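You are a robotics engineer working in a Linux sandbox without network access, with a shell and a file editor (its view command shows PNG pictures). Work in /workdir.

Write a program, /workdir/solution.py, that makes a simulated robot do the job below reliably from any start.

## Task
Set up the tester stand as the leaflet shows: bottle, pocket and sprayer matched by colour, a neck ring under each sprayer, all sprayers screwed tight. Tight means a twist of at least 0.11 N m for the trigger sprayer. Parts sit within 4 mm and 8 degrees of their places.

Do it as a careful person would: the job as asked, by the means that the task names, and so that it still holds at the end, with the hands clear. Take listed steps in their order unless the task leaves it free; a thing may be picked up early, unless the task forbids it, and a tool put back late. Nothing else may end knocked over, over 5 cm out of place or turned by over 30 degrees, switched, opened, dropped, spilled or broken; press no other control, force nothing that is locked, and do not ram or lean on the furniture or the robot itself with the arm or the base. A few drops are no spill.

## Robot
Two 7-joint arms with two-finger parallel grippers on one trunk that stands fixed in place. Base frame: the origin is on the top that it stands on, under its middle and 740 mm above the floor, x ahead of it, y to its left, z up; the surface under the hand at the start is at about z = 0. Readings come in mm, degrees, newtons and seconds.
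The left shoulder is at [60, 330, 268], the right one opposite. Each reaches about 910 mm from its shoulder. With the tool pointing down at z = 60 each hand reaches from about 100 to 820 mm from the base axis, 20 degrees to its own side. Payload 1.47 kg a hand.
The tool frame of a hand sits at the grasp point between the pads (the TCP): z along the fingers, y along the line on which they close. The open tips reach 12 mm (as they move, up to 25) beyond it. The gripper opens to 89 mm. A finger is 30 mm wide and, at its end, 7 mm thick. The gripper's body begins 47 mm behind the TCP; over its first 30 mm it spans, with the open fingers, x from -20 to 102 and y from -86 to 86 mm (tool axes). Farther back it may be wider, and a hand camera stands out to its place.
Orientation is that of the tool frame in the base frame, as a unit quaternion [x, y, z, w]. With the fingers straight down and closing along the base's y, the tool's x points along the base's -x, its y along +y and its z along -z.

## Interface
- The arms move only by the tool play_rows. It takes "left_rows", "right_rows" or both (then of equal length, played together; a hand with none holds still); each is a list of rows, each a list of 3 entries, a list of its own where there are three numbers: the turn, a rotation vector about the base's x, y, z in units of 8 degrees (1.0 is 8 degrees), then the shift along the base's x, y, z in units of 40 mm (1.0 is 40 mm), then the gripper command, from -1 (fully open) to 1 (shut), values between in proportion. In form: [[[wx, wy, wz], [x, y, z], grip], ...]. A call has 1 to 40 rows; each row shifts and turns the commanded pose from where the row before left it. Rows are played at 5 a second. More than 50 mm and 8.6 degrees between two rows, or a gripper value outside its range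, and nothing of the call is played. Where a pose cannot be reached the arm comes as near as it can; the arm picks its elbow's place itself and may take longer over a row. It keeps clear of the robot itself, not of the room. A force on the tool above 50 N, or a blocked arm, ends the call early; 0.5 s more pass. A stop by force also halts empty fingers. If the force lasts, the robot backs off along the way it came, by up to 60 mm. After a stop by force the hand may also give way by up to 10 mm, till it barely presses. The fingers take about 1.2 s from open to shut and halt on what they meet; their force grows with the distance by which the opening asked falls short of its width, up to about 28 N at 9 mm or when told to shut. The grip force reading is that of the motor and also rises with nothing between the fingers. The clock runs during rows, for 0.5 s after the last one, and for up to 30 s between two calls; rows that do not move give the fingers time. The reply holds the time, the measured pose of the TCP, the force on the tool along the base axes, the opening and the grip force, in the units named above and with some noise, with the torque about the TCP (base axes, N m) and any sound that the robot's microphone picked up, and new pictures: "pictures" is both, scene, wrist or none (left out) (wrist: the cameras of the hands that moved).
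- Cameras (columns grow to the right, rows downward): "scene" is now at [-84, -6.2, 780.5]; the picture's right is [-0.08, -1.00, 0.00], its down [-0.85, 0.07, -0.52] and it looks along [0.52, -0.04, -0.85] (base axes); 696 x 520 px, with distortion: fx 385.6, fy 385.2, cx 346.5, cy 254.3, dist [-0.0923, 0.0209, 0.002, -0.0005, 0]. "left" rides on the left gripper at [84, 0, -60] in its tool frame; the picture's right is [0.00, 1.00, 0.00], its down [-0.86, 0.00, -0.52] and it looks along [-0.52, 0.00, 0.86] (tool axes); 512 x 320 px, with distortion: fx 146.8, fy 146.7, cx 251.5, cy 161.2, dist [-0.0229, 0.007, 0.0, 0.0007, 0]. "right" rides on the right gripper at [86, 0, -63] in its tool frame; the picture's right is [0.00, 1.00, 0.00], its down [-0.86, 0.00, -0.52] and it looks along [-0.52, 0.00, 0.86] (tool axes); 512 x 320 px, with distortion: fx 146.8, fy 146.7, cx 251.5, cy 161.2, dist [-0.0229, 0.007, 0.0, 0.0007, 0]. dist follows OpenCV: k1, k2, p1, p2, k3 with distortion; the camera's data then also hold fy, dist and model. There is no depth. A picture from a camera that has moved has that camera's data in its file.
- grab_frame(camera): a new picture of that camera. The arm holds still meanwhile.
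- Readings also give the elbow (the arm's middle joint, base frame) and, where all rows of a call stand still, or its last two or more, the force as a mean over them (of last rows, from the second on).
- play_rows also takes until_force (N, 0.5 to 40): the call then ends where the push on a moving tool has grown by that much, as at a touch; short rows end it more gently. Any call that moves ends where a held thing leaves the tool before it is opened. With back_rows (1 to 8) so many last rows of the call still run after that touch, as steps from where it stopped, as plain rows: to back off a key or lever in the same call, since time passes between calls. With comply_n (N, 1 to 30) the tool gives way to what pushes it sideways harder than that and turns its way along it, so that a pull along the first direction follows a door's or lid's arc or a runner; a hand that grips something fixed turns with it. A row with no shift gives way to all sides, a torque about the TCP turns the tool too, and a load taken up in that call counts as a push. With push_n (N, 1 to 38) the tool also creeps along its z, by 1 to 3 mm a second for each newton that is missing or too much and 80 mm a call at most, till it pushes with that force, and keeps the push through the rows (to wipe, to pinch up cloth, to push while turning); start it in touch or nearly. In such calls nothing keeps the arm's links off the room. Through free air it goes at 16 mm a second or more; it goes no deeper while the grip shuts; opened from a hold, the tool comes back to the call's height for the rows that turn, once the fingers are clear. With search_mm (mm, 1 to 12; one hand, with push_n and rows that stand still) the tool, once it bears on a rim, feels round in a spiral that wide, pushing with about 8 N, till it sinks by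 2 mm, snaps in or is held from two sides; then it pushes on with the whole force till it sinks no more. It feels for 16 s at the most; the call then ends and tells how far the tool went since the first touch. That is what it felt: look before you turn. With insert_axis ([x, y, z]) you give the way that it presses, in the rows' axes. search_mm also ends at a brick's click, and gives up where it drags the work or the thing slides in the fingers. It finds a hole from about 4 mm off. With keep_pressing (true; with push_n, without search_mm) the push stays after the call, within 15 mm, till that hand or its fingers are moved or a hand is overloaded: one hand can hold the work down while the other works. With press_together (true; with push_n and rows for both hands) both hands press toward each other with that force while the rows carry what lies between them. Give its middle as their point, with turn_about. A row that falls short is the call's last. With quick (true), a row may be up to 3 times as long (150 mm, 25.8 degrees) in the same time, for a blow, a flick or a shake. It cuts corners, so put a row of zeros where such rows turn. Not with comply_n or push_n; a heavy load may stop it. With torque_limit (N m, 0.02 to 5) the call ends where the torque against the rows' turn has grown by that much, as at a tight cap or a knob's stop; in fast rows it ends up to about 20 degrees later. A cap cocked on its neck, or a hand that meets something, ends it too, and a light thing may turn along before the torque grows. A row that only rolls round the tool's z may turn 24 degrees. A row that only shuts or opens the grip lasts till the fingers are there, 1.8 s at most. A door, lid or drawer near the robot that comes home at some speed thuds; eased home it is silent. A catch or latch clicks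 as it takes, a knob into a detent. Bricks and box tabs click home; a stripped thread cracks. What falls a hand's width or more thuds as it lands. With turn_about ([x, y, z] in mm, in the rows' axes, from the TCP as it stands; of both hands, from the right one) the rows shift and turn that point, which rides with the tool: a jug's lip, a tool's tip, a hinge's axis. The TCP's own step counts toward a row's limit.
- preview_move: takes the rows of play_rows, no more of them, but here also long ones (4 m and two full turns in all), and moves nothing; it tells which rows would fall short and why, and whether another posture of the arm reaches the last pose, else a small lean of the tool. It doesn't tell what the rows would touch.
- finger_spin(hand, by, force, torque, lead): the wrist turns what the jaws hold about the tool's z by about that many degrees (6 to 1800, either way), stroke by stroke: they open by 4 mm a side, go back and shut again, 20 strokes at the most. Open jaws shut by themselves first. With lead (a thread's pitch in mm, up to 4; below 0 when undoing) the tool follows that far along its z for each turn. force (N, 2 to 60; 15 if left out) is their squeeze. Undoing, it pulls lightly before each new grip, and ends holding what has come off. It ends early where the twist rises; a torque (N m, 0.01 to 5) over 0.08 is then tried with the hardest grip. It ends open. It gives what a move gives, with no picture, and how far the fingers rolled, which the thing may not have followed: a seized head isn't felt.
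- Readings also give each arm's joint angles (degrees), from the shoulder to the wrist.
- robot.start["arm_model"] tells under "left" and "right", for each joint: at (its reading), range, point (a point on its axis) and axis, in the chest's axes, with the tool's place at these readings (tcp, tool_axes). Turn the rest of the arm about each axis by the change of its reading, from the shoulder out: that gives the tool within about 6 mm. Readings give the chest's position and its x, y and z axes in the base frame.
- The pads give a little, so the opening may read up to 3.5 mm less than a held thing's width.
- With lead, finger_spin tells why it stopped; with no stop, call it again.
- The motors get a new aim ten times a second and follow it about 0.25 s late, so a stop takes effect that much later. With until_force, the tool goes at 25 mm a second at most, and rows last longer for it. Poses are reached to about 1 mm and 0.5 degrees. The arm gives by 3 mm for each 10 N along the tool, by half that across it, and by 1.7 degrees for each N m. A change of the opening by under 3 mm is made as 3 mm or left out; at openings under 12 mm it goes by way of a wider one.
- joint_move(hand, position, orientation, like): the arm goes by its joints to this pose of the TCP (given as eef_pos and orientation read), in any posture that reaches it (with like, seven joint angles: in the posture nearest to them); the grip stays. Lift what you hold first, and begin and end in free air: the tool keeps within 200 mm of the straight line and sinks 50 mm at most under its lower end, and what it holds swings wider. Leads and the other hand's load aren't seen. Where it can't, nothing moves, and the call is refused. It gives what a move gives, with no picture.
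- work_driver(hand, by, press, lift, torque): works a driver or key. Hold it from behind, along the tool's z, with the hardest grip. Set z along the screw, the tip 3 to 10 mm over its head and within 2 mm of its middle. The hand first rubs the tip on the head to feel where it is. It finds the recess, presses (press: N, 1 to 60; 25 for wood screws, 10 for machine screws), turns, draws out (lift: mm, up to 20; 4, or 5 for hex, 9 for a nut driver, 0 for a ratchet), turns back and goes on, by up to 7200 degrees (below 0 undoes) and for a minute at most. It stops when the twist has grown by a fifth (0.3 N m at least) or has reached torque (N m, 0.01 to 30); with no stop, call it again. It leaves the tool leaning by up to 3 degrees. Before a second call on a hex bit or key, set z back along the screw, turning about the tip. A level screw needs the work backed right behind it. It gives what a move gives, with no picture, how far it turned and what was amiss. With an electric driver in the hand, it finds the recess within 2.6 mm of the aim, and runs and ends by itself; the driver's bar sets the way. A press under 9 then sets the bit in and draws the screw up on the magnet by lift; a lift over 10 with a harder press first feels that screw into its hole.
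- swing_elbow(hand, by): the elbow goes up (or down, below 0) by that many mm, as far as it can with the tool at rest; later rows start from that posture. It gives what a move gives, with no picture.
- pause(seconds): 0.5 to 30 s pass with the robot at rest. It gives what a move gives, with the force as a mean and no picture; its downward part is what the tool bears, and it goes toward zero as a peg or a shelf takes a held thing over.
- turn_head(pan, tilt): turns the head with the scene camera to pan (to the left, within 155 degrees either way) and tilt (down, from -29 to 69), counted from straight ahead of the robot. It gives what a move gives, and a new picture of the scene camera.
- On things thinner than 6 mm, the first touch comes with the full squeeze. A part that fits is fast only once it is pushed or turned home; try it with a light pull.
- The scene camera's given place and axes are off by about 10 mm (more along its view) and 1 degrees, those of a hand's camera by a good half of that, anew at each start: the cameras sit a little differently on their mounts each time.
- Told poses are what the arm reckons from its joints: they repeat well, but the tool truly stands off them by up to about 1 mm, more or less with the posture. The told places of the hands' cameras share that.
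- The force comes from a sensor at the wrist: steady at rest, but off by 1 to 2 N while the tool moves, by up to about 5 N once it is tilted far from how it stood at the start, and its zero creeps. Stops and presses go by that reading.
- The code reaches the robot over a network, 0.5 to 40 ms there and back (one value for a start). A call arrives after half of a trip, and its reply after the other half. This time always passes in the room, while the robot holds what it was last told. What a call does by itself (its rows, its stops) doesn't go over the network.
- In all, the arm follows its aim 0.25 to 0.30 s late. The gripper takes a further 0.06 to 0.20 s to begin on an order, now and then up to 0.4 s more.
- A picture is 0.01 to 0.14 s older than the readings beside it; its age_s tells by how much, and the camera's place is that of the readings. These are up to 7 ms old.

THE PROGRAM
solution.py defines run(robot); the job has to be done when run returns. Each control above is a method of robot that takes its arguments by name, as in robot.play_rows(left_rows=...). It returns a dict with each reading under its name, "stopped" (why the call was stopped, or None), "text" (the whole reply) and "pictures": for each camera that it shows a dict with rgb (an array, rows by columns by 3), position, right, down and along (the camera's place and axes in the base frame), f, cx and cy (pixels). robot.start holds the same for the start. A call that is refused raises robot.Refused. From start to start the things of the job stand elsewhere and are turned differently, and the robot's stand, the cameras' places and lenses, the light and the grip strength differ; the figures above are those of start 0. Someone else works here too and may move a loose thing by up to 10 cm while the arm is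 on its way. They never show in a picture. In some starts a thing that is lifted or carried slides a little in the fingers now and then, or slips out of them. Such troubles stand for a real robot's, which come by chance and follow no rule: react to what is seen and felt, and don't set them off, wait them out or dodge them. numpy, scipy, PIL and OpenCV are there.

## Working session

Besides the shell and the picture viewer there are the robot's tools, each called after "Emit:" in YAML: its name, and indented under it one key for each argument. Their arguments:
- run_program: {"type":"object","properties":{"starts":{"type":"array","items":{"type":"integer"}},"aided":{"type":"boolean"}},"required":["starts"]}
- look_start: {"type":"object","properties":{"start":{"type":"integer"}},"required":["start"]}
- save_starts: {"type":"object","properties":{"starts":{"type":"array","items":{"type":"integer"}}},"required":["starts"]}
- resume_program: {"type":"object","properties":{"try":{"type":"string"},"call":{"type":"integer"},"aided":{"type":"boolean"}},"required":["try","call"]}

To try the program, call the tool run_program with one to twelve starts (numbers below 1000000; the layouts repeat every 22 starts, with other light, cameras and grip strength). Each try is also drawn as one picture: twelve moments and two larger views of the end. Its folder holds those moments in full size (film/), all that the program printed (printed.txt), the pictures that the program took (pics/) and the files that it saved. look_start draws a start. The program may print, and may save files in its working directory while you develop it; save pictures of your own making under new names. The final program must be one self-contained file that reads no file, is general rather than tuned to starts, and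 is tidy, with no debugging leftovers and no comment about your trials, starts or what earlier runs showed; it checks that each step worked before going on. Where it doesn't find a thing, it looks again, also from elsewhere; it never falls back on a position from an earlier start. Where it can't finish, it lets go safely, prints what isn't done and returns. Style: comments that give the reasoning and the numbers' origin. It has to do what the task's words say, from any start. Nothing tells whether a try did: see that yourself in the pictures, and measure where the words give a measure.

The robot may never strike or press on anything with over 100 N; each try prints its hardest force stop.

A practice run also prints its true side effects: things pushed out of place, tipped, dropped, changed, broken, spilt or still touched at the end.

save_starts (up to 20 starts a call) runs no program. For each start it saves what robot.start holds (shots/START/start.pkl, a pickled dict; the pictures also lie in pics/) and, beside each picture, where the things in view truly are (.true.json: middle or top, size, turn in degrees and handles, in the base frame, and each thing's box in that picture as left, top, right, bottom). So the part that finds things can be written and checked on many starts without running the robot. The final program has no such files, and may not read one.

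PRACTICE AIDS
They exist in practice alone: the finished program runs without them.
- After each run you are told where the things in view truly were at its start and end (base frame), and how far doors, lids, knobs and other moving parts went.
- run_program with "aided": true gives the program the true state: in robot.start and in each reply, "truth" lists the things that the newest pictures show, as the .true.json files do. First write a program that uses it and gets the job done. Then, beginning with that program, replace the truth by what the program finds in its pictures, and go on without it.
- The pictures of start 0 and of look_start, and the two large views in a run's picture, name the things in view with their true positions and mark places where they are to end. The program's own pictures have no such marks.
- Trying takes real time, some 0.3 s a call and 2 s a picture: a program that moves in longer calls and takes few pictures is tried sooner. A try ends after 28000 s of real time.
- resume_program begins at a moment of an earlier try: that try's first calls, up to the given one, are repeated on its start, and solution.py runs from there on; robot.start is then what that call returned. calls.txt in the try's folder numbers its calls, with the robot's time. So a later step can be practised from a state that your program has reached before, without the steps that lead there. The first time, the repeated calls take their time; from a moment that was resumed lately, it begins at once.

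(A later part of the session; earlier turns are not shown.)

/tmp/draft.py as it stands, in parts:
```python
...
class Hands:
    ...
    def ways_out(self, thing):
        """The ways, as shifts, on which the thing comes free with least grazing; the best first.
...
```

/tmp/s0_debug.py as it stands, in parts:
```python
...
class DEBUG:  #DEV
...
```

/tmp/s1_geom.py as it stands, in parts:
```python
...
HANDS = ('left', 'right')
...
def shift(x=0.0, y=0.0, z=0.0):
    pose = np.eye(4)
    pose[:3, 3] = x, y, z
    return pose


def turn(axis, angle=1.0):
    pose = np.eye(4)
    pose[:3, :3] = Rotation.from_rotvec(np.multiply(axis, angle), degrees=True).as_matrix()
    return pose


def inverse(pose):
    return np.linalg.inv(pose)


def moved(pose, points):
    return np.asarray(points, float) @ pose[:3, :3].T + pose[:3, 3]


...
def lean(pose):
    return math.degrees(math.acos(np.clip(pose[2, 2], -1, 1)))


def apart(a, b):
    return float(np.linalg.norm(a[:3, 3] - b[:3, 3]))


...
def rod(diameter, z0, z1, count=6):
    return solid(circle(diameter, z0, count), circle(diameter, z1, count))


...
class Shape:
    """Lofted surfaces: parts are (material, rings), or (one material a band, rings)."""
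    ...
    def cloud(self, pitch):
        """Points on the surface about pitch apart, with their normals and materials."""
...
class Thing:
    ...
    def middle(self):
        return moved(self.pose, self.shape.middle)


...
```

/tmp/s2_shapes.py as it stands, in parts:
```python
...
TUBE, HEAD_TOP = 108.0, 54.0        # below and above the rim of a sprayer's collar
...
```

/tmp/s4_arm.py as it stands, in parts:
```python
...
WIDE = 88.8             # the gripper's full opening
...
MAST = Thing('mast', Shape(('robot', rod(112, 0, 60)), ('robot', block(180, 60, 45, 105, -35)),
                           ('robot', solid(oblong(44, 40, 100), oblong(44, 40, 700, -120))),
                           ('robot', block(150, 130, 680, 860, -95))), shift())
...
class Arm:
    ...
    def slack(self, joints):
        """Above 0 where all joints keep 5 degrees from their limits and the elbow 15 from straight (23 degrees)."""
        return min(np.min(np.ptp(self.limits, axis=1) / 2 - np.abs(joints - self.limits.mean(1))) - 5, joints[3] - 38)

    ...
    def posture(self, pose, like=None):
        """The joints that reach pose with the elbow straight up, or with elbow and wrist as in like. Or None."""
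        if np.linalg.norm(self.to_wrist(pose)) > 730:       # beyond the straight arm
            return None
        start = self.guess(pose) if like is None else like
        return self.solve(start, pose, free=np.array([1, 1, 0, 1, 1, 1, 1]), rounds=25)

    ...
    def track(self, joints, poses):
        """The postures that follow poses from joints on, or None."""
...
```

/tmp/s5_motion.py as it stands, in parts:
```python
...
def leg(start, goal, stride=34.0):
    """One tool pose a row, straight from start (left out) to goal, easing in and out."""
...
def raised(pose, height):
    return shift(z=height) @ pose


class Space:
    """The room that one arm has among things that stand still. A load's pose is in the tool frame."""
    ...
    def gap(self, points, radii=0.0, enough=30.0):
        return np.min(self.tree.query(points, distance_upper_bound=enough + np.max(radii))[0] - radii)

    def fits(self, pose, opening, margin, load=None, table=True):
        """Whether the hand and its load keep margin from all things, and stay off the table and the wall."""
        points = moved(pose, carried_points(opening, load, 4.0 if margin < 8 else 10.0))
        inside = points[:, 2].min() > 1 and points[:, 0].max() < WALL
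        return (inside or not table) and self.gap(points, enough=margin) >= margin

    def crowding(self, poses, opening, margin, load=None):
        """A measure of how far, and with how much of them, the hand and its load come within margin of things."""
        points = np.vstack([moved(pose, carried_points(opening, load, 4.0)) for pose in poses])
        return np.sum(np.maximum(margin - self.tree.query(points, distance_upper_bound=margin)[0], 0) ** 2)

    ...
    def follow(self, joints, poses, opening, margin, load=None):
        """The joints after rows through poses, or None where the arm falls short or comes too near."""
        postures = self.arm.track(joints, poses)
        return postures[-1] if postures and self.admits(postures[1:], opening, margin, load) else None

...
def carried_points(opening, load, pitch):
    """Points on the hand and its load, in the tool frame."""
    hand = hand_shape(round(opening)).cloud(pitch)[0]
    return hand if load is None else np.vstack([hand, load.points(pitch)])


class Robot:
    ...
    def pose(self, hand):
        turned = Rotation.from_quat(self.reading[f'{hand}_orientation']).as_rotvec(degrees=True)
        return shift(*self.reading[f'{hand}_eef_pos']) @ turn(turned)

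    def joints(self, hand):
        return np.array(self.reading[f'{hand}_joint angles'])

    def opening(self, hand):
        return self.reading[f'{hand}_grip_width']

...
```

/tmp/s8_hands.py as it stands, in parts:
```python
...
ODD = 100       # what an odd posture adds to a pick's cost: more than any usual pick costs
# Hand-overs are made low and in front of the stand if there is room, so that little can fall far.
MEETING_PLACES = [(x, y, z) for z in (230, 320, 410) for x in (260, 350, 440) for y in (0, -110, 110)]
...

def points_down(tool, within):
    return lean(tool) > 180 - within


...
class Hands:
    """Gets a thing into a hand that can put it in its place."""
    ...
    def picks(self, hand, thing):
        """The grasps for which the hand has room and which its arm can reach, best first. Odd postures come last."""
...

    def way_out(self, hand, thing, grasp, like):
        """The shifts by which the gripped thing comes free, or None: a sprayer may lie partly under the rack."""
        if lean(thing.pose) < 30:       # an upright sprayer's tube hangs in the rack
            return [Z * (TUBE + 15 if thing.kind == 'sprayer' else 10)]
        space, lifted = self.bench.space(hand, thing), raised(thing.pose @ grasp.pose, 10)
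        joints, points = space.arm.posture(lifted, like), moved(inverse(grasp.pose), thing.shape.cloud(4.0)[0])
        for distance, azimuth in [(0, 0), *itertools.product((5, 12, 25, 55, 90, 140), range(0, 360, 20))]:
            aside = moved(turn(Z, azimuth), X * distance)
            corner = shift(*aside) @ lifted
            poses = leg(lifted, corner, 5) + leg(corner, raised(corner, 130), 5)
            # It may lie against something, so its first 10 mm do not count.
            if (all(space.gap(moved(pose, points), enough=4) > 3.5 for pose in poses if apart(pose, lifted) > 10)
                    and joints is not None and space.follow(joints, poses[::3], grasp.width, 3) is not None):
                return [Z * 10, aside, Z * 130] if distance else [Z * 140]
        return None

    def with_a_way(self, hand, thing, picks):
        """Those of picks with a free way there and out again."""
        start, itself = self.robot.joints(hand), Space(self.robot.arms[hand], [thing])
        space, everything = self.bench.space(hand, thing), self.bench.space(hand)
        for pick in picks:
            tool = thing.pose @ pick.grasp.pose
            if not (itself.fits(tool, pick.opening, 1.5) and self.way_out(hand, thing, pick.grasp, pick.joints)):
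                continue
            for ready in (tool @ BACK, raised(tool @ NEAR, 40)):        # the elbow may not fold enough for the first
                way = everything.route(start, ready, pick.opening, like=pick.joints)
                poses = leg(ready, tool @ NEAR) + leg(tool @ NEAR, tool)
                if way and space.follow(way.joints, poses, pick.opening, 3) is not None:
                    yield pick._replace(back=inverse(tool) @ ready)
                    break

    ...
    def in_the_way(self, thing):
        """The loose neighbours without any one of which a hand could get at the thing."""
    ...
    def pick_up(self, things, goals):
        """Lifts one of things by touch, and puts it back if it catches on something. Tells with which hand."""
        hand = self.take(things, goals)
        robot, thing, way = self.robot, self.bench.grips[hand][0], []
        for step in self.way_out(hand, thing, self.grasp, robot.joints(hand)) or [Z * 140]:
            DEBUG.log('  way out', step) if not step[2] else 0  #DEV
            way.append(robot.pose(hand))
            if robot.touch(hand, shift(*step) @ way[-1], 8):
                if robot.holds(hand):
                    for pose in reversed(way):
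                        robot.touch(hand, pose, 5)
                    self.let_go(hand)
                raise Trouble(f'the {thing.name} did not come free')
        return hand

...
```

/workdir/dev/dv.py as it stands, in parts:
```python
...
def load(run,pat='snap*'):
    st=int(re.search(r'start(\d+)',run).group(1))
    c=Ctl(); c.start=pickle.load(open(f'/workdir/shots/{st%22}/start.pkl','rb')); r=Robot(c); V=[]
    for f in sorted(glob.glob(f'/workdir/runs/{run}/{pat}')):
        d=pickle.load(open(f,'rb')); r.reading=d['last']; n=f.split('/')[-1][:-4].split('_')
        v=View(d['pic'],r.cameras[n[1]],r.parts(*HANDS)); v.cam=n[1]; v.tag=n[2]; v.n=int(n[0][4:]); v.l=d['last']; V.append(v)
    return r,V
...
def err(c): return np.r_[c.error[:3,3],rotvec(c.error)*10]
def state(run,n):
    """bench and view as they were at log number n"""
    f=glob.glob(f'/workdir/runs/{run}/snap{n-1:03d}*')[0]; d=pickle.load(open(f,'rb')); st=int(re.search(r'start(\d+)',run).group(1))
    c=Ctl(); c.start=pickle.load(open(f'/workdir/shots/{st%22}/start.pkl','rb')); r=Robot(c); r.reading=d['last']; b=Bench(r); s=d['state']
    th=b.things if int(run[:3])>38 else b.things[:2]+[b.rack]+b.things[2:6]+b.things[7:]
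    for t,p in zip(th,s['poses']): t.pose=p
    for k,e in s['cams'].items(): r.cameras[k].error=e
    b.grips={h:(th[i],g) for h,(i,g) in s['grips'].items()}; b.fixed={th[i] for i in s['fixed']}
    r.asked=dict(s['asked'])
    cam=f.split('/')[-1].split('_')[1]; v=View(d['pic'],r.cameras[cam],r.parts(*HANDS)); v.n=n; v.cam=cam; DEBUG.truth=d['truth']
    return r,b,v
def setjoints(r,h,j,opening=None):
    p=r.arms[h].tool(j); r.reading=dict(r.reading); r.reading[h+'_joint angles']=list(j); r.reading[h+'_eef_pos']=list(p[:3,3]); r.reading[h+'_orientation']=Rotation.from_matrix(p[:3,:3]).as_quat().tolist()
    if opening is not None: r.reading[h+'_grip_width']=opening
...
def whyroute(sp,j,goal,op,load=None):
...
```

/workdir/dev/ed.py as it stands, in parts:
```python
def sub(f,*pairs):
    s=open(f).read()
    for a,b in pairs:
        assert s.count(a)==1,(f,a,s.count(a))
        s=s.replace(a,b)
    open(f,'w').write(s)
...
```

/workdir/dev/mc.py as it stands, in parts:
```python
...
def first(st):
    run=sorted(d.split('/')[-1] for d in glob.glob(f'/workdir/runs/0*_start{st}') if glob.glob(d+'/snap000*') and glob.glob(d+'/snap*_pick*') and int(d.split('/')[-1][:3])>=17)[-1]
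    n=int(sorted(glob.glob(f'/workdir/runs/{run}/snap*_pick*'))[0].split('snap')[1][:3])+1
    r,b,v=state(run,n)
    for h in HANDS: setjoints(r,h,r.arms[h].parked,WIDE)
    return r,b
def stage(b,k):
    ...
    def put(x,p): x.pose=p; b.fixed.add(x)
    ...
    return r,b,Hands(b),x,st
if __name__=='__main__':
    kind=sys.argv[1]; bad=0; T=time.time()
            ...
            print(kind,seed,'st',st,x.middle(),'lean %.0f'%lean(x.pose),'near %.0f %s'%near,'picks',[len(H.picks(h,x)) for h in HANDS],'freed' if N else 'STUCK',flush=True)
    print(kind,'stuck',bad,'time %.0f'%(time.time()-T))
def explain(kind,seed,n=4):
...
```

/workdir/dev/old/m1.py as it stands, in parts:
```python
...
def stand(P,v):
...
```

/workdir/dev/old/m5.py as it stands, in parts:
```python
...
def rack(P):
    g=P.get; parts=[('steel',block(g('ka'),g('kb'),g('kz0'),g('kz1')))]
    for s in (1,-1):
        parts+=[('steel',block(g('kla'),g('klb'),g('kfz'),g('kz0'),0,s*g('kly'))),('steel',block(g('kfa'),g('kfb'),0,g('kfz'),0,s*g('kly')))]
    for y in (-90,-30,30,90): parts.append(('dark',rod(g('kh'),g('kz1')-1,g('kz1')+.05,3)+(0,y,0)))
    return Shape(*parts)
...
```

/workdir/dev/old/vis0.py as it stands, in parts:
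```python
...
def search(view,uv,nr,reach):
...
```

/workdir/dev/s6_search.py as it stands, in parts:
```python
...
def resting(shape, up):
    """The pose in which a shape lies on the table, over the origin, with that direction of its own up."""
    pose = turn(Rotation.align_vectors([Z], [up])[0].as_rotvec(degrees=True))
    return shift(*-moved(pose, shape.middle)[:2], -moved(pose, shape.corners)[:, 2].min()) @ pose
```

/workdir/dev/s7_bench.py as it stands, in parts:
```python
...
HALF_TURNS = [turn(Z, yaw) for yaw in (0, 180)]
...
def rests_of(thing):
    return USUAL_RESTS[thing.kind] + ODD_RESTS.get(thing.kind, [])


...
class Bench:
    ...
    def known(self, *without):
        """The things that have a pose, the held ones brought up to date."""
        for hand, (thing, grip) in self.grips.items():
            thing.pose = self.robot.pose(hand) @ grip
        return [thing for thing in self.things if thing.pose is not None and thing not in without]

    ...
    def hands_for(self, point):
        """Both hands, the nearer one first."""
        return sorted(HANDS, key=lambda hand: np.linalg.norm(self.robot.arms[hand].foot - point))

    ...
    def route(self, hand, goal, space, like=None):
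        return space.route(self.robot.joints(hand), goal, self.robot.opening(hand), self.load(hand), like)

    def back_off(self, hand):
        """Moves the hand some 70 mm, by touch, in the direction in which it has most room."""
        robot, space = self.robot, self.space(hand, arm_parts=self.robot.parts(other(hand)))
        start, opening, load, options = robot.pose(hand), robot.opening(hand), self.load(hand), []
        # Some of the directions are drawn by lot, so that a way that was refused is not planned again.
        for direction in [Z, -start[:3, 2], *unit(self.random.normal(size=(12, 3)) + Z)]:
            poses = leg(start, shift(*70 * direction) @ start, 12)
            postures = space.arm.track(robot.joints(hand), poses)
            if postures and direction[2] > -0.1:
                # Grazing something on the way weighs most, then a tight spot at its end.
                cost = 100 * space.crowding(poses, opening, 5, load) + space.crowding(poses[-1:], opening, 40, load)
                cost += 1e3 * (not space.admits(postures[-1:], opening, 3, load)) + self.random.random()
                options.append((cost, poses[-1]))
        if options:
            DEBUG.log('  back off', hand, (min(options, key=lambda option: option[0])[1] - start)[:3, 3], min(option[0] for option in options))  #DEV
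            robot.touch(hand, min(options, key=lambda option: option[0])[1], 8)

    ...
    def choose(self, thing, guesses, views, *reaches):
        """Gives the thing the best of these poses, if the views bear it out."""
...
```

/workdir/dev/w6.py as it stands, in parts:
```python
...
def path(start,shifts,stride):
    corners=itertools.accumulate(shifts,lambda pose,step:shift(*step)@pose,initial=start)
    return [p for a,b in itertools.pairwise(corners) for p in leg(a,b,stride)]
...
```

```bash
cd /workdir/dev; export OMP_NUM_THREADS=1; python - <<'E'
from ed import sub
s=open('s8_hands.py').read()
a=s.index('    def way_out(self'); b=s.index('    def with_a_way(')
s=s[:a]+'''    def ways_out(self, thing):
        """The ways, best first, on which a lying thing grazes others hardly more than it must."""
        space = Space(None, self.bench.known(thing) + [MAST])
        grazing = [space.crowding(thing.points(), path(thing.pose, way, 5), 3.5, thing.pose) for way in WAYS_OUT]
        # Each point that passes within 2 mm counts about 2; each mm aside is made to count 0.3.
        ranked = sorted(zip(grazing, WAYS_OUT), key=lambda entry: entry[0] + 0.3 * np.linalg.norm(sum(entry[1])[:2]))
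        return [way for cost, way in ranked if cost < 1.5 * min(grazing) + 20]

    def way_out(self, hand, thing, grasp, joints, ways_out):
        """The shifts by which the gripped thing comes free, or None: a sprayer may lie partly under the rack."""
        if lean(thing.pose) < 30:       # an upright sprayer's tube hangs in the rack
            return [Z * (TUBE + 15 if thing.kind == 'sprayer' else 10)]
        space, tool = self.bench.space(hand, thing), thing.pose @ grasp.pose
        return next((way for way in ways_out(thing)
                     if space.follow(joints, path(tool, way, 15), grasp.width, 3) is not None), None)

'''+s[b:]
s=s.replace('space.crowding(thing.points(), path(thing.pose, way, 5), 3.5, thing.pose)','space.crowding(points, path(thing.pose, way, 5), 3.5)')
s=s.replace("        space = Space(None, self.bench.known(thing) + [MAST])\n        grazing","        space, points = Space(None, self.bench.known(thing) + [MAST]), thing.shape.cloud(4.0)[0]\n        grazing")
open('s8_hands.py','w').write(s)
sub('s8_hands.py',
('''        space, everything = self.bench.space(hand, thing), self.bench.space(hand)
        for pick in picks:
            tool = thing.pose @ pick.grasp.pose
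            if not (itself.fits(tool, pick.opening, 1.5) and self.way_out(hand, thing, pick.grasp, pick.joints)):
                continue
''','''        space, everything, ways = self.bench.space(hand, thing), self.bench.space(hand), functools.cache(self.ways_out)
        for pick in picks:
            tool = thing.pose @ pick.grasp.pose
            if not (itself.fits(tool, pick.opening, 1.5) and self.way_out(hand, thing, pick.grasp, pick.joints, ways)):
                continue
'''),
('''self.way_out(hand, thing, self.grasp, robot.joints(hand)) or [Z * 140]:''','''self.way_out(hand, thing, self.grasp, robot.joints(hand), self.ways_out) or WAYS_OUT[0]:'''),
('''# Hand-overs are made low''','''# How a lying thing may be lifted out: straight up, or a little up (45 mm clear the stand's step), aside and up.
WAYS_OUT = [[Z * 140]] + [[Z * lift, moved(turn(Z, azimuth), X * aside), Z * (140 - lift)]
                          for aside in (5, 12, 25, 55, 90, 140) for lift in (10, 45) for azimuth in range(0, 360, 20)]
# Hand-overs are made low'''),
('''def points_down(tool, within):''','''def path(start, shifts, stride):
    """Poses along shifts. The first 10 mm are left out, as what lies against something does so on any way."""
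    corners = itertools.accumulate(shifts, lambda pose, step: shift(*step) @ pose, initial=start)
    return [pose for one, two in itertools.pairwise(corners) for pose in leg(one, two, stride)
            if apart(pose, start) > 10.1]


def points_down(tool, within):'''))
sub('s5_motion.py',
('''    def crowding(self, poses, opening, margin, load=None):
        """A measure of how far, and with how much of them, the hand and its load come within margin of things."""
        points = np.vstack([moved(pose, carried_points(opening, load, 4.0)) for pose in poses])
''','''    def crowding(self, points, poses, margin):
        """A measure of how many of points come within margin of things, and how far, as they go through poses."""
        points = np.vstack([moved(pose, points) for pose in poses])
'''))
sub('s7_bench.py',
('''                cost = 100 * space.crowding(poses, opening, 5, load) + space.crowding(poses[-1:], opening, 40, load)
''','''                points = carried_points(opening, load, 4.0)
                cost = 100 * space.crowding(points, poses, 5) + space.crowding(points, poses[-1:], 40)
'''))
E
cat > mc3.py <<'E'
# things that lie against the rack or the stand
from mc import *
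DEBUG.save=False; DEBUG.log=lambda *a:None
def case3(kind,seed):
    g=np.random.default_rng(seed); st=(0,3,4,5,7,8,9,10,11,12,13)[seed%11]; r,b=first(st)
    x=stage(b,{'bottle':g.integers(4),'ring':4+g.integers(4),'sprayer':8+g.integers(4),'post':12,'sign':13}[kind])
    sp=Space(None,b.known(x)+[MAST]+[Thing('f',Shape(('robot',rod(128,0,200))),shift(*a.foot)) for a in r.arms.values()]); fx=Space(None,[b.stand,b.rack])
    while True:
        c=(b.stand,b.rack)[g.integers(2) if kind in('sprayer','ring') else 0].pose[:3,3]; p=c+g.uniform(-200,200,3)*(1,1,0)
        R=rests_of(x); up=X if kind=='post' else R[g.integers(len(R))][0]
        q=turn(Z,g.uniform(0,360))@resting(x.shape,up); q=shift(*(p-x.put(q).middle()*(1,1,0)))@q; P=x.put(q).points()
        l=moved(inverse(b.stand.pose),P)
        if sp.gap(P)>1.5 and fx.gap(P)<6 and not np.any((np.abs(l[:,0])<97)&(np.abs(l[:,1])<115)&(l[:,2]<8)) and np.abs(p-b.stand.pose[:3,3])[:2].max()>100: break
    x.pose=q; return r,b,Hands(b),x,st
if __name__=='__main__':
    kind=sys.argv[1]; bad=0; T=time.time()
    for seed in range(int(sys.argv[2]),int(sys.argv[3])):
        r,b,H,x,st=case3(kind,seed); t0=time.time()
        if not any(any(H.with_a_way(h,x,H.picks(h,x))) for h in b.hands_for(x.middle())):
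            N=H.in_the_way(x); bad+=not N
            print(kind,seed,'from stand',(x.middle()-b.stand.pose[:3,3])[:2],'from rack',(x.middle()-b.rack.pose[:3,3])[:2],'axis',x.pose[:3,2],'picks',[len(H.picks(h,x)) for h in HANDS],'freed' if N else 'STUCK','%.0fs'%(time.time()-t0),flush=True)
    print(kind,'stuck',bad,'time %.0f'%(time.time()-T))
E
sed -i 's/^def state(run,n):/@functools.lru_cache(None)\ndef _glob(p): return glob.glob(p)\ndef state(run,n):/' dv.py
cat > w7.py <<'E'
from dv import *
DEBUG.save=False; DEBUG.log=lambda *a:None
for n in (50,62):
    r,b,v=state('042_start66',n); g=b.sprayers['green']; H=Hands(b); t0=time.time()
    for h in HANDS: setjoints(r,h,r.arms[h].parked,WIDE)
    bo=b.bottles['green']; t,p=H.choose([g],[bo.pose@shift(z=155)])
    print(p.hand,(g.pose@p.grasp.pose)[:3,2:].T,p.joints,H.way_out(p.hand,g,p.grasp,p.joints,H.ways_out),time.time()-t0)
E
python w7.py; (timeout 520 python mc3.py sprayer 0 30 > /tmp/a.txt 2>&1 & timeout 520 python mc3.py sprayer 30 60 > /tmp/b.txt 2>&1; wait); cat /tmp/a.txt /tmp/b.txt
```

```text
right [[   0.6    0.1   -0.8]
 [ 376.9 -201.7   39.7]] [  22.5   -3.2    0.   160.9 -155.7   18.7    3.7] [array([ 0.,  0., 10.]), array([-3.8, -3.2,  0. ]), array([  0.,   0., 130.])] 24.12534260749817
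right [[  -0.    -0.    -1. ]
 [ 340.7 -207.8   32.3]] [  23.5   -4.5    0.   161.1   -0.1   25.  -158.3] [array([  0.,   0., 140.])] 23.86300253868103
sprayer 13 from stand [  69.2 -113.2] from rack [ 39.6 186.9] axis [ 0.3 -0.9 -0. ] picks [0, 0] STUCK 26s
sprayer stuck 1 time 317
sprayer 36 from stand [  -0.  -271.4] from rack [-29.5  29.1] axis [-0.6  0.8 -0. ] picks [2, 21] freed 74s
sprayer stuck 0 time 360
```

```bash
cd /workdir/dev; export OMP_NUM_THREADS=1; (timeout 560 python mc3.py sprayer 60 110 > /tmp/a.txt 2>&1 & (timeout 300 python mc3.py ring 0 30; timeout 250 python mc3.py post 0 25) > /tmp/b.txt 2>&1; wait); cat /tmp/a.txt /tmp/b.txt
```

```text
sprayer 87 from stand [ -14.2 -191.7] from rack [-38.1 107.9] axis [-0.8  0.6 -0. ] picks [0, 17] STUCK 78s
sprayer stuck 1 time 500
ring 5 from stand [  35.5 -386.3] from rack [  6.1 -85.7] axis [0. 0. 1.] picks [0, 0] STUCK 11s
ring 9 from stand [  52.  -131.5] from rack [ 21.8 169.3] axis [ 0.8  0.6 -0.2] picks [0, 0] STUCK 3s
ring 12 from stand [  15.6 -134.9] from rack [-14.4 166.2] axis [ 0.  0. -1.] picks [0, 0] STUCK 13s
ring 17 from stand [  35.6 -216.8] from rack [ 6.  84.1] axis [0. 0. 1.] picks [0, 0] STUCK 13s
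ring 19 from stand [  55.2 -158.9] from rack [ 25.4 141.7] axis [ 0.8  0.6 -0.2] picks [0, 0] STUCK 3s
ring 20 from stand [  20.4 -146.4] from rack [ -9.7 154.4] axis [0. 0. 1.] picks [0, 0] STUCK 11s
ring stuck 6 time 119
post 17 from stand [152.9 138.4] from rack [123.3 439.3] axis [0.3 0.9 0. ] picks [0, 0] STUCK 1s
post stuck 1 time 111
```

```bash
cd /workdir/dev; export OMP_NUM_THREADS=1; cat > w8.py <<'E'
from dv import *
DEBUG.save=False; DEBUG.log=lambda *a:None
r,b,v=state('042_start76',80); h='left'
print(v.cam, r.joints(h), r.pose(h)[:3,3], r.pose(h)[:3,2], b.grips.keys())
x,grip=b.grips[h]; print(grip)
goal=b.post.pose
S=b.stand.pose
for half in HALF_TURNS:
    g=raised(S@shift(z=8+250-20)@half,32)@inverse(grip); print(g[:3,3],r.arms[h].posture(g))
    if np.linalg.norm(g[:3,3]-(350.8,40.5,354.2))<5: G=g
whyroute(b.space(h),r.joints(h),G,r.opening(h),b.load(h))
E
python w8.py
```

```text
scene [121.6 -37.6  10.8 138.7 -17.6 129.  -29.6] [ 59.9 230.3 343.9] [ 0.7  0.4 -0.6] dict_keys(['left'])
[[ 0.   0.6 -0.8 63.2]
 [ 1.   0.   0.   0. ]
 [ 0.  -0.8 -0.6 56.6]
 [ 0.   0.   0.   1. ]]
[350.3  60.7 354.2] [ 18.3 -34.5   0.  143.5  59.8  64.6  83.7]
[350.3  39.6 354.2] [ 62.   24.6   0.   73.1 -30.3 130.1 -37.5]
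goal [350.3  39.6 354.2] [ 62.   24.6   0.   73.1 -30.3 130.1 -37.5] True
 h 269 [ 62.   24.6   0.   73.1 -30.3 130.1 -37.5] True False
   swing 3/23 [113.5 -29.1   9.3 129.7 -19.3 129.1 -30.7] column 49 arm -1 (ball 26) hand 60.5 at [-43.9  20.  429.4] zmin 279 xmax 122
 h 309 [ 62.   24.6   0.   73.1 -30.3 130.1 -37.5] True False
   swing 3/23 [113.5 -29.1   9.3 129.7 -19.3 129.1 -30.7] column 49 arm -1 (ball 26) hand 60.5 at [-43.9  20.  429.4] zmin 279 xmax 122
 h 349 [ 62.   24.6   0.   73.1 -30.3 130.1 -37.5] True False
   swing 3/23 [113.5 -29.1   9.3 129.1 -19.5 129.8 -31. ] column 50 arm -1 (ball 26) hand 61.0 at [-43.9  20.  429.4] zmin 284 xmax 122
 h 389 [ 62.5  25.8   0.   65.8 -32.8 135.4 -41.2] True True
   swing 3/23 [113.6 -28.4   9.2 122.3 -21.6 135.5 -33.8] column 63 arm -2 (ball 26) hand 63.5 at [-50.9  20.  464.7] zmin 323 xmax 123
 h 439 [ 63.4  29.9   0.   52.1 -38.6 143.8 -48.8] True True
   swing 3/25 [114.5 -26.9   9.2 113.3 -24.9 142.6 -37.8] column 85 arm 2 (ball 26) hand 69.5 at [-60.4  20.  511.8] zmin 373 xmax 124
```

```bash
cd /workdir/dev; cat > ../solution.py <<'E'
def run(robot):
    s = robot.start
    print(s.get('stopped'))
    print(s['text'][:900])
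    for camera in ('scene', 'left', 'right'):
        r = robot.grab_frame(camera=camera)
E
sed -n '425,450p' ../runs/041_start81/calls.txt | tr '\n' ';'; echo; sed -n '140,196p' ../runs/041_start81/calls.txt | awk '{printf "%s %s %s;", $1,$2,substr($4,1,2)}'
```

```text
425 760.9 s pause;426 761.9 s pause;427 763.0 s pause;428 764.0 s pause;429 765.1 s play_rows;430 766.1 s pause;431 767.1 s pause;432 768.1 s pause;433 769.1 s pause;434 770.7 s play_rows;435 772.4 s play_rows;436 772.4 s grab_frame;437 793.0 s play_rows;438 794.8 s joint_move;439 796.7 s joint_move;440 799.1 s joint_move;441 800.6 s joint_move;442 803.6 s play_rows;443 803.6 s grab_frame;444 805.5 s play_rows;445 806.6 s play_rows;446 809.5 s play_rows;447 811.1 s play_rows;448 813.1 s play_rows;449 816.7 s play_rows;450 819.2 s pause;
140 258.1 pa;141 259.1 pa;142 260.1 pa;143 261.1 pa;144 262.6 pl;145 263.7 pl;146 264.7 pa;147 265.7 pa;148 266.7 pa;149 267.7 pa;150 269.3 pl;151 270.8 pl;152 271.9 pl;153 272.9 pa;154 274.0 pa;155 275.0 pa;156 276.0 pa;157 278.6 pl;158 280.1 pl;159 281.8 pl;160 281.9 gr;161 286.0 pl;162 288.0 jo;163 288.0 gr;164 290.1 pl;165 291.2 pl;166 294.1 pl;167 296.1 pl;168 297.6 pl;169 300.3 pl;170 302.5 jo;171 305.2 pl;172 305.3 gr;173 307.0 pl;174 308.1 pl;175 309.1 pa;176 310.1 pa;177 311.1 pa;178 312.1 pa;179 315.1 pl;180 316.6 pl;181 318.4 pl;182 318.4 gr;183 323.3 pl;184 325.3 jo;185 327.2 jo;186 329.2 jo;187 331.1 jo;188 333.2 pl;189 333.3 gr;190 335.2 pl;191 336.4 pl;192 339.3 pl;193 341.4 pl;194 342.9 pl;195 344.9 pl;196 347.4 pa;
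```

Emit:
resume_program:
  try: "041_start81"
  call: 449
  aided: true

```text
start 81: the program ran to its end; ended at 817 s after 3 calls; force stops 1, the hardest at 54 N; side effects: none; picture: runs/043_start81/film.png
truly, at the start (base frame, mm): spray bottle middle [331.0, 100.0, 80.0], turned 133.0 degrees; neck ring middle [315.0, -278.0, 9.0], turned 106.0 degrees; spray bottle middle [405.0, 333.0, 80.0], turned 173.0 degrees; neck ring middle [232.0, -355.0, 9.0], turned -32.0 degrees; spray bottle middle [475.0, 130.0, 80.0], turned 15.0 degrees; neck ring middle [302.0, -353.0, 9.0], turned -13.0 degrees; spray bottle middle [312.0, 261.0, 80.0], turned -159.0 degrees; neck ring middle [313.0, -526.0, 9.0], turned -136.0 degrees; square post middle [164.0, -103.0, 8.0], turned -119.0 degrees; tester sign middle [107.0, 124.0, 45.0], turned 45.0 degrees; trigger sprayer middle [372.0, -430.0, 96.0], turned -90.0 degrees; trigger sprayer middle [464.0, -202.0, 18.0], turned -118.0 degrees; trigger sprayer middle [404.0, -471.0, 18.0], turned -49.0 degrees; trigger sprayer middle [454.0, -386.0, 18.0], turned 125.0 degrees; leaflet middle [630.0, 317.0, 133.0], turned -89.0 degrees
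truly, at the end (base frame, mm): spray bottle middle [409.0, -42.0, 118.0], turned 91.0 degrees; neck ring middle [410.0, -41.0, 173.0], turned 15.0 degrees; spray bottle middle [408.0, -158.0, 118.0], turned 88.0 degrees; neck ring middle [292.0, -41.0, 143.0], turned -34.0 degrees; spray bottle middle [292.0, -42.0, 88.0], turned -90.0 degrees; neck ring middle [409.0, -156.0, 173.0], turned 161.0 degrees; spray bottle middle [292.0, -158.0, 88.0], turned 87.0 degrees; neck ring middle [292.0, -159.0, 143.0], turned -71.0 degrees; square post middle [164.0, -103.0, 8.0], turned -119.0 degrees; tester sign middle [107.0, 124.0, 45.0], turned 45.0 degrees; trigger sprayer middle [372.0, -430.0, 96.0], turned -90.0 degrees; trigger sprayer middle [464.0, -202.0, 18.0], turned -118.0 degrees; trigger sprayer middle [442.0, -508.0, 18.0], turned -47.0 degrees; trigger sprayer middle [284.0, -159.0, 128.0], turned -86.0 degrees
stopped in row 17 (right hand): the held thing left the tool; the commanded pose is now the measured one
time: 816.7
left_eef_pos: [129.3, 724.4, 425.9]
left_orientation: [0.766, 0.643, 0.001, 0.001]
left_ft_force: [0.5, 0.2, -0.3]
left_torque: [-0.03, 0.06, 0.0]
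left_grip_width: 42.0
left_grasp_force: 0.0
left_joint angles: [-79.8, -12.1, -0.2, 97.1, 0.1, 95.0, 0.0]
left_elbow: [58.0, 320.0, 566.1]
right_eef_pos: [465.6, -513.0, 44.1]
right_orientation: [0.802, -0.421, -0.337, 0.258]
right_ft_force: [2.1, -0.2, 0.4]
right_torque: [0.04, 0.16, -0.08]
right_grip_width: 0.0
right_grasp_force: 16.0
right_joint angles: [-11.3, 47.7, -3.7, 84.0, -16.1, 95.3, 45.9]
right_elbow: [306.2, -383.0, 427.2]
right joints allow a turn about the tool's z of: [180.0, -240.0]
chest position: [-0.0, -0.1, 268.3]
chest axes: [[1.0, 0.0, 0.0], [0.0, 1.0, 0.0], [0.0, 0.0, 1.0]]
head pan, tilt: [-8.2, 64.0]
stops so far: 1, the hardest at 54 N
stopped in row 17 (right hand): the held thing left the tool; the comm
```

Emit:
resume_program:
  try: "041_start81"
  call: 195
  aided: true

```text
start 81: the program ran to its end; ended at 345 s after 3 calls; force stops 1, the hardest at 54 N; side effects: ts ring is still touched; picture: runs/044_start81/film.png
truly, at the start (base frame, mm): spray bottle middle [331.0, 100.0, 80.0], turned 133.0 degrees; neck ring middle [315.0, -278.0, 9.0], turned 106.0 degrees; spray bottle middle [405.0, 333.0, 80.0], turned 173.0 degrees; neck ring middle [232.0, -355.0, 9.0], turned -32.0 degrees; spray bottle middle [475.0, 130.0, 80.0], turned 15.0 degrees; neck ring middle [302.0, -353.0, 9.0], turned -13.0 degrees; spray bottle middle [312.0, 261.0, 80.0], turned -159.0 degrees; neck ring middle [313.0, -526.0, 9.0], turned -136.0 degrees; square post middle [164.0, -103.0, 8.0], turned -119.0 degrees; tester sign middle [107.0, 124.0, 45.0], turned 45.0 degrees; trigger sprayer middle [372.0, -430.0, 96.0], turned -90.0 degrees; trigger sprayer middle [464.0, -202.0, 18.0], turned -118.0 degrees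; trigger sprayer middle [404.0, -471.0, 18.0], turned -49.0 degrees; trigger sprayer middle [454.0, -386.0, 18.0], turned 125.0 degrees; leaflet middle [630.0, 317.0, 133.0], turned -89.0 degrees
truly, at the end (base frame, mm): spray bottle middle [409.0, -42.0, 118.0], turned 91.0 degrees; neck ring middle [331.0, -279.0, 108.0], turned 108.0 degrees; spray bottle middle [408.0, -158.0, 118.0], turned 87.0 degrees; neck ring middle [232.0, -355.0, 9.0], turned -32.0 degrees; spray bottle middle [292.0, -42.0, 88.0], turned -90.0 degrees; neck ring middle [302.0, -353.0, 9.0], turned -13.0 degrees; spray bottle middle [292.0, -158.0, 88.0], turned 88.0 degrees; neck ring middle [313.0, -526.0, 9.0], turned -136.0 degrees; square post middle [164.0, -103.0, 8.0], turned -119.0 degrees; tester sign middle [107.0, 124.0, 45.0], turned 45.0 degrees; trigger sprayer middle [372.0, -430.0, 96.0], turned -90.0 degrees; trigger sprayer middle [464.0, -202.0, 18.0], turned -118.0 degrees; trigger sprayer middle [404.0, -471.0, 18.0], turned -49.0 degrees; trigger sprayer middle [454.0, -386.0, 18.0], turned 125.0 degrees
stopped in row 7 (right hand): the force on the tool passed its limit at 54 N (the readings are from after the stop); the commanded pose is now the measured one
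time: 344.9
left_eef_pos: [130.2, 724.8, 426.4]
left_orientation: [0.766, 0.643, 0.0, 0.0]
left_ft_force: [0.1, 0.0, -0.3]
left_torque: [-0.01, 0.0, 0.0]
left_grip_width: 42.3
left_grasp_force: 0.0
left_joint angles: [-80.2, -11.9, 0.2, 96.8, 0.1, 95.1, 0.0]
left_elbow: [59.0, 321.0, 566.1]
right_eef_pos: [328.5, -274.8, 131.3]
right_orientation: [0.34, 0.917, -0.108, 0.175]
right_ft_force: [-1.3, 1.1, -0.9]
right_torque: [0.01, 0.14, 0.0]
right_grip_width: 36.4
right_grasp_force: 21.8
right_joint angles: [31.6, -36.5, -5.5, 168.2, -36.2, 49.3, -87.9]
right_elbow: [-49.8, -403.0, 535.2]
right joints allow a turn about the tool's z of: [320.0, -100.0]
chest position: [-0.0, -0.1, 268.3]
chest axes: [[1.0, 0.0, 0.0], [0.0, 1.0, 0.0], [0.0, 0.0, 1.0]]
head pan, tilt: [-8.2, 64.0]
stops so far: 1, the hardest at 54 N
stopped in row 7 (right hand): the force on the tool passed its limit at 54
```

Emit:
resume_program:
  try: "041_start81"
  call: 283
  aided: true

```text
start 81: the program ran to its end; ended at 492 s after 3 calls; force stops 1, the hardest at 54 N; side effects: none; picture: runs/045_start81/film.png
truly, at the start (base frame, mm): spray bottle middle [331.0, 100.0, 80.0], turned 133.0 degrees; neck ring middle [315.0, -278.0, 9.0], turned 106.0 degrees; spray bottle middle [405.0, 333.0, 80.0], turned 173.0 degrees; neck ring middle [232.0, -355.0, 9.0], turned -32.0 degrees; spray bottle middle [475.0, 130.0, 80.0], turned 15.0 degrees; neck ring middle [302.0, -353.0, 9.0], turned -13.0 degrees; spray bottle middle [312.0, 261.0, 80.0], turned -159.0 degrees; neck ring middle [313.0, -526.0, 9.0], turned -136.0 degrees; square post middle [164.0, -103.0, 8.0], turned -119.0 degrees; tester sign middle [107.0, 124.0, 45.0], turned 45.0 degrees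; trigger sprayer middle [372.0, -430.0, 96.0], turned -90.0 degrees; trigger sprayer middle [464.0, -202.0, 18.0], turned -118.0 degrees; trigger sprayer middle [404.0, -471.0, 18.0], turned -49.0 degrees; trigger sprayer middle [454.0, -386.0, 18.0], turned 125.0 degrees; leaflet middle [630.0, 317.0, 133.0], turned -89.0 degrees
truly, at the end (base frame, mm): spray bottle middle [409.0, -42.0, 118.0], turned 91.0 degrees; neck ring middle [410.0, -41.0, 173.0], turned 15.0 degrees; spray bottle middle [408.0, -158.0, 118.0], turned 88.0 degrees; neck ring middle [292.0, -41.0, 143.0], turned -34.0 degrees; spray bottle middle [292.0, -42.0, 88.0], turned -90.0 degrees; neck ring middle [409.0, -156.0, 173.0], turned 161.0 degrees; spray bottle middle [292.0, -158.0, 88.0], turned 88.0 degrees; neck ring middle [252.0, -484.0, 9.0], turned -136.0 degrees; square post middle [164.0, -103.0, 8.0], turned -119.0 degrees; tester sign middle [107.0, 124.0, 45.0], turned 45.0 degrees; trigger sprayer middle [372.0, -430.0, 96.0], turned -90.0 degrees; trigger sprayer middle [464.0, -202.0, 18.0], turned -118.0 degrees; trigger sprayer middle [404.0, -471.0, 18.0], turned -49.0 degrees; trigger sprayer middle [454.0, -386.0, 18.0], turned 125.0 degrees
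None
time: 492.4
left_eef_pos: [130.1, 724.9, 426.4]
left_orientation: [0.766, 0.643, 0.0, 0.0]
left_ft_force: [0.3, -0.2, -0.3]
left_mean force: [0.24, -0.14, -0.28]
left_torque: [0.02, 0.02, 0.0]
left_grip_width: 42.3
left_grasp_force: 0.1
left_joint angles: [-80.0, -11.9, 0.1, 96.8, 0.1, 95.1, 0.0]
left_elbow: [58.0, 321.1, 566.0]
right_eef_pos: [310.7, -527.4, 30.0]
right_orientation: [-0.388, 0.912, 0.049, 0.123]
right_ft_force: [0.1, 0.2, 0.2]
right_mean force: [0.22, 0.18, 0.22]
right_torque: [-0.04, 0.02, -0.01]
right_grip_width: 27.2
right_grasp_force: 0.1
right_joint angles: [-42.6, -1.5, -0.1, 158.3, 35.3, 26.9, 59.1]
right_elbow: [93.1, -360.0, 561.9]
right joints allow a turn about the tool's z of: [110.0, -230.0]
chest position: [-0.0, -0.1, 268.3]
chest axes: [[1.0, 0.0, 0.0], [0.0, 1.0, 0.0], [0.0, 0.0, 1.0]]
head pan, tilt: [-8.2, 64.0]
stops so far: 1, the hardest at 54 N
```

```bash
cd /workdir/runs/044_start81; ls pics film; cd /workdir/dev; python - <<'E'
import cv2,glob,numpy as np
f=sorted(glob.glob('/workdir/runs/044_start81/pics/*.png')); print(f)
s=cv2.imread([x for x in f if 'scene' in x][-1]); r=cv2.imread([x for x in f if 'right' in x][-1]); l=cv2.imread([x for x in f if 'left' in x][-1])
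s=cv2.resize(s[60:460,250:696],None,fx=1.8,fy=1.8); r=cv2.resize(r,None,fx=1.4,fy=1.4)
H=max(s.shape[0],r.shape[0]); out=np.zeros((H,s.shape[1]+r.shape[1],3),np.uint8); out[:s.shape[0],:s.shape[1]]=s; out[:r.shape[0],s.shape[1]:]=r
cv2.imwrite('/workdir/v/w1.png',np.clip(out*1.3,0,255).astype(np.uint8))
E
```

```text
film:
00_0s.png
01_19s.png
02_38s.png
03_55s.png
04_104s.png
05_126s.png
06_161s.png
07_191s.png
08_227s.png
09_269s.png
10_323s.png
11_345s.png

pics:
229_scene.json
229_scene.png
230_left.json
230_left.png
231_right.json
231_right.png
['/workdir/runs/044_start81/pics/229_scene.png', '/workdir/runs/044_start81/pics/230_left.png', '/workdir/runs/044_start81/pics/231_right.png']
```

View /workdir/v/w1.png

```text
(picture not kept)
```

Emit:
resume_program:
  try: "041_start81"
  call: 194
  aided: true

```text
start 81: the program ran to its end; ended at 343 s after 3 calls; force stops 0; side effects: ts ring is still touched; picture: runs/046_start81/film.png
truly, at the start (base frame, mm): spray bottle middle [331.0, 100.0, 80.0], turned 133.0 degrees; neck ring middle [315.0, -278.0, 9.0], turned 106.0 degrees; spray bottle middle [405.0, 333.0, 80.0], turned 173.0 degrees; neck ring middle [232.0, -355.0, 9.0], turned -32.0 degrees; spray bottle middle [475.0, 130.0, 80.0], turned 15.0 degrees; neck ring middle [302.0, -353.0, 9.0], turned -13.0 degrees; spray bottle middle [312.0, 261.0, 80.0], turned -159.0 degrees; neck ring middle [313.0, -526.0, 9.0], turned -136.0 degrees; square post middle [164.0, -103.0, 8.0], turned -119.0 degrees; tester sign middle [107.0, 124.0, 45.0], turned 45.0 degrees; trigger sprayer middle [372.0, -430.0, 96.0], turned -90.0 degrees; trigger sprayer middle [464.0, -202.0, 18.0], turned -118.0 degrees; trigger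 sprayer middle [404.0, -471.0, 18.0], turned -49.0 degrees; trigger sprayer middle [454.0, -386.0, 18.0], turned 125.0 degrees; leaflet middle [630.0, 317.0, 133.0], turned -89.0 degrees
truly, at the end (base frame, mm): spray bottle middle [409.0, -42.0, 118.0], turned 91.0 degrees; neck ring middle [315.0, -278.0, 18.0], turned 106.0 degrees; spray bottle middle [408.0, -158.0, 118.0], turned 87.0 degrees; neck ring middle [232.0, -355.0, 9.0], turned -32.0 degrees; spray bottle middle [292.0, -42.0, 88.0], turned -90.0 degrees; neck ring middle [302.0, -353.0, 9.0], turned -13.0 degrees; spray bottle middle [292.0, -158.0, 88.0], turned 88.0 degrees; neck ring middle [313.0, -526.0, 9.0], turned -136.0 degrees; square post middle [164.0, -103.0, 8.0], turned -119.0 degrees; tester sign middle [107.0, 124.0, 45.0], turned 45.0 degrees; trigger sprayer middle [464.0, -202.0, 18.0], turned -118.0 degrees; trigger sprayer middle [404.0, -471.0, 18.0], turned -49.0 degrees; trigger sprayer middle [454.0, -386.0, 18.0], turned 125.0 degrees
None
time: 342.9
left_eef_pos: [130.2, 724.8, 426.4]
left_orientation: [0.766, 0.643, 0.0, 0.0]
left_ft_force: [0.1, 0.1, -0.3]
left_torque: [-0.02, 0.0, 0.0]
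left_grip_width: 42.3
left_grasp_force: 0.0
left_joint angles: [-80.2, -11.9, 0.2, 96.8, 0.1, 95.1, 0.0]
left_elbow: [59.0, 321.0, 566.1]
right_eef_pos: [310.5, -273.5, 41.4]
right_orientation: [0.366, 0.899, -0.092, 0.225]
right_ft_force: [0.2, 0.2, 0.0]
right_torque: [-0.02, 0.02, -0.02]
right_grip_width: 36.4
right_grasp_force: 21.8
right_joint angles: [19.5, -18.2, 3.8, 174.4, -64.9, 27.4, -52.8]
right_elbow: [19.2, -341.0, 563.2]
right joints allow a turn about the tool's z of: [220.0, -120.0]
chest position: [-0.0, -0.1, 268.3]
chest axes: [[1.0, 0.0, 0.0], [0.0, 1.0, 0.0], [0.0, 0.0, 1.0]]
head pan, tilt: [-8.2, 64.0]
```

```bash
cd /workdir/dev; export OMP_NUM_THREADS=1; grep -n "pick ring" ../runs/042_start81/log.txt | cut -c1-170; cat > w9.py <<'E'
from dv import *
DEBUG.save=False; DEBUG.log=lambda *a:None
log=open('/workdir/runs/042_start81/log.txt').read(); n=int(re.search(r'\[\s*(\d+)[^\n]*pick ring',log).group(1))
r,b,v=state('042_start81',n); h='right'; arm=r.arms[h]; print(arm.limits.T)
setjoints(r,'left',r.arms['left'].parked,42)
j=np.array([19.5, -18.2, 3.8, 174.4, -64.9, 27.4, -52.8]); setjoints(r,h,j,36.4); print('tool',r.pose(h)[:3,3],lean(r.pose(h)),'slack',arm.slack(j))
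ring=min(b.rings,key=lambda t:np.linalg.norm(t.middle()-(315,-278,9))); ring.pose=raised(ring.pose,9); b.grips[h]=ring,inverse(r.pose(h))@ring.pose
sp=b.space(h); bo=b.bottles['blue']
for yaw in range(0,360,45):
    goal=bo.pose@shift(z=126+45.5)@turn(Z,yaw)@inverse(b.grips[h][1]); w=b.route(h,goal,sp)
    if w: print(yaw,w.rise[:3,3]); W=w
P=leg(r.pose(h),W.rise@r.pose(h)); T=arm.track(j,P)
for p,q in zip(P,T[1:]): print(p[:3,3],q,'gap %.1f'%sp.gap(moved(p,carried_points(36.4,b.load(h),4.))))
print('fine',np.array([sp.gap(moved(p,carried_points(36.4,b.load(h),4.))) for p in leg(r.pose(h),W.rise@r.pose(h),8)]))
j2=np.array([31.6, -36.5, -5.5, 168.2, -36.2, 49.3, -87.9]); p=arm.tool(j2); print(p[:3,3],lean(p),sp.gap(moved(p,carried_points(36.4,b.load(h),4.))))
E
python w9.py
```

```text
54:[ 27  367s] pick ring right [ 312.2 -276.    30. ] tilt 15 61.50 1.00 [ 37.   7.   0. 152. 140. -23. 118.]
61:[ 30  422s] pick ring right [ 299.7 -350.6   30. ] tilt 15 61.50 1.00 [ 23.   2.   0. 159. 133. -20. 115.]
68:[ 33  475s] pick ring right [ 233.9 -359.5   31.2] tilt 28 61.50 1.87 [-25. -12.   0. 168.  21.  49.  17.]
75:[ 36  506s] pick ring right [ 311.1 -528.1   30. ] tilt 15 61.50 1.00 [-44.  -0.   0. 156.  30.  30.  52.]
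[[-175. -116. -175.   -3. -175.  -95. -175.]
 [ 175.  118.  175.  181.  175.  178.  175.]]
tool [ 310.1 -273.9   41.1] 151.9358378562319 slack 1.5999999999999943
0 [ 82.4   0.  206. ]
45 [ 82.4   0.  206. ]
135 [ 94.4   0.  236. ]
180 [ 94.4   0.  236. ]
225 [ 82.4   0.  206. ]
270 [ 82.4   0.  206. ]
315 [ 82.4   0.  206. ]
[ 314.1 -273.9   50.9] [ 20.8 -20.9   2.9 174.5 -60.6  28.9 -57.4] gap 10.7
[ 321.9 -273.9   70.5] [ 23.2 -25.6   1.2 174.1 -53.5  32.4 -65. ] gap 4.2
[ 333.7 -273.9  100. ] [ 26.  -30.9  -0.8 172.1 -46.5  38.1 -73.3] gap 1.4
[ 345.5 -273.9  129.4] [ 27.8 -34.3  -2.3 169.  -42.2  43.5 -79.1] gap 1.2
[ 357.2 -273.9  158.8] [ 28.9 -36.3  -3.3 165.1 -39.3  48.4 -83.6] gap 4.2
[ 369.  -273.9  188.3] [ 29.6 -37.2  -3.9 160.8 -37.2  52.7 -87.3] gap 19.9
[ 380.8 -273.9  217.7] [ 30.1 -37.2  -4.4 156.1 -35.5  56.6 -90.5] gap inf
[ 388.6 -273.9  237.3] [ 30.3 -37.   -4.7 152.8 -34.5  59.2 -92.5] gap inf
[ 392.6 -273.9  247.2] [ 30.4 -36.6  -4.8 151.  -34.2  60.3 -93.4] gap inf
fine [ 7.7  9.3  9.5  6.7  4.2  2.9  0.8  1.   1.4  0.2  0.6  0.8  1.2  0.5  0.4  0.5  4.2 11.2 13.6 16.4 19.9 24.9  inf  inf  inf  inf  inf  inf  inf  inf]
[ 328.8 -274.8  131.6] 156.18239459912377 2.307377643221027
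```

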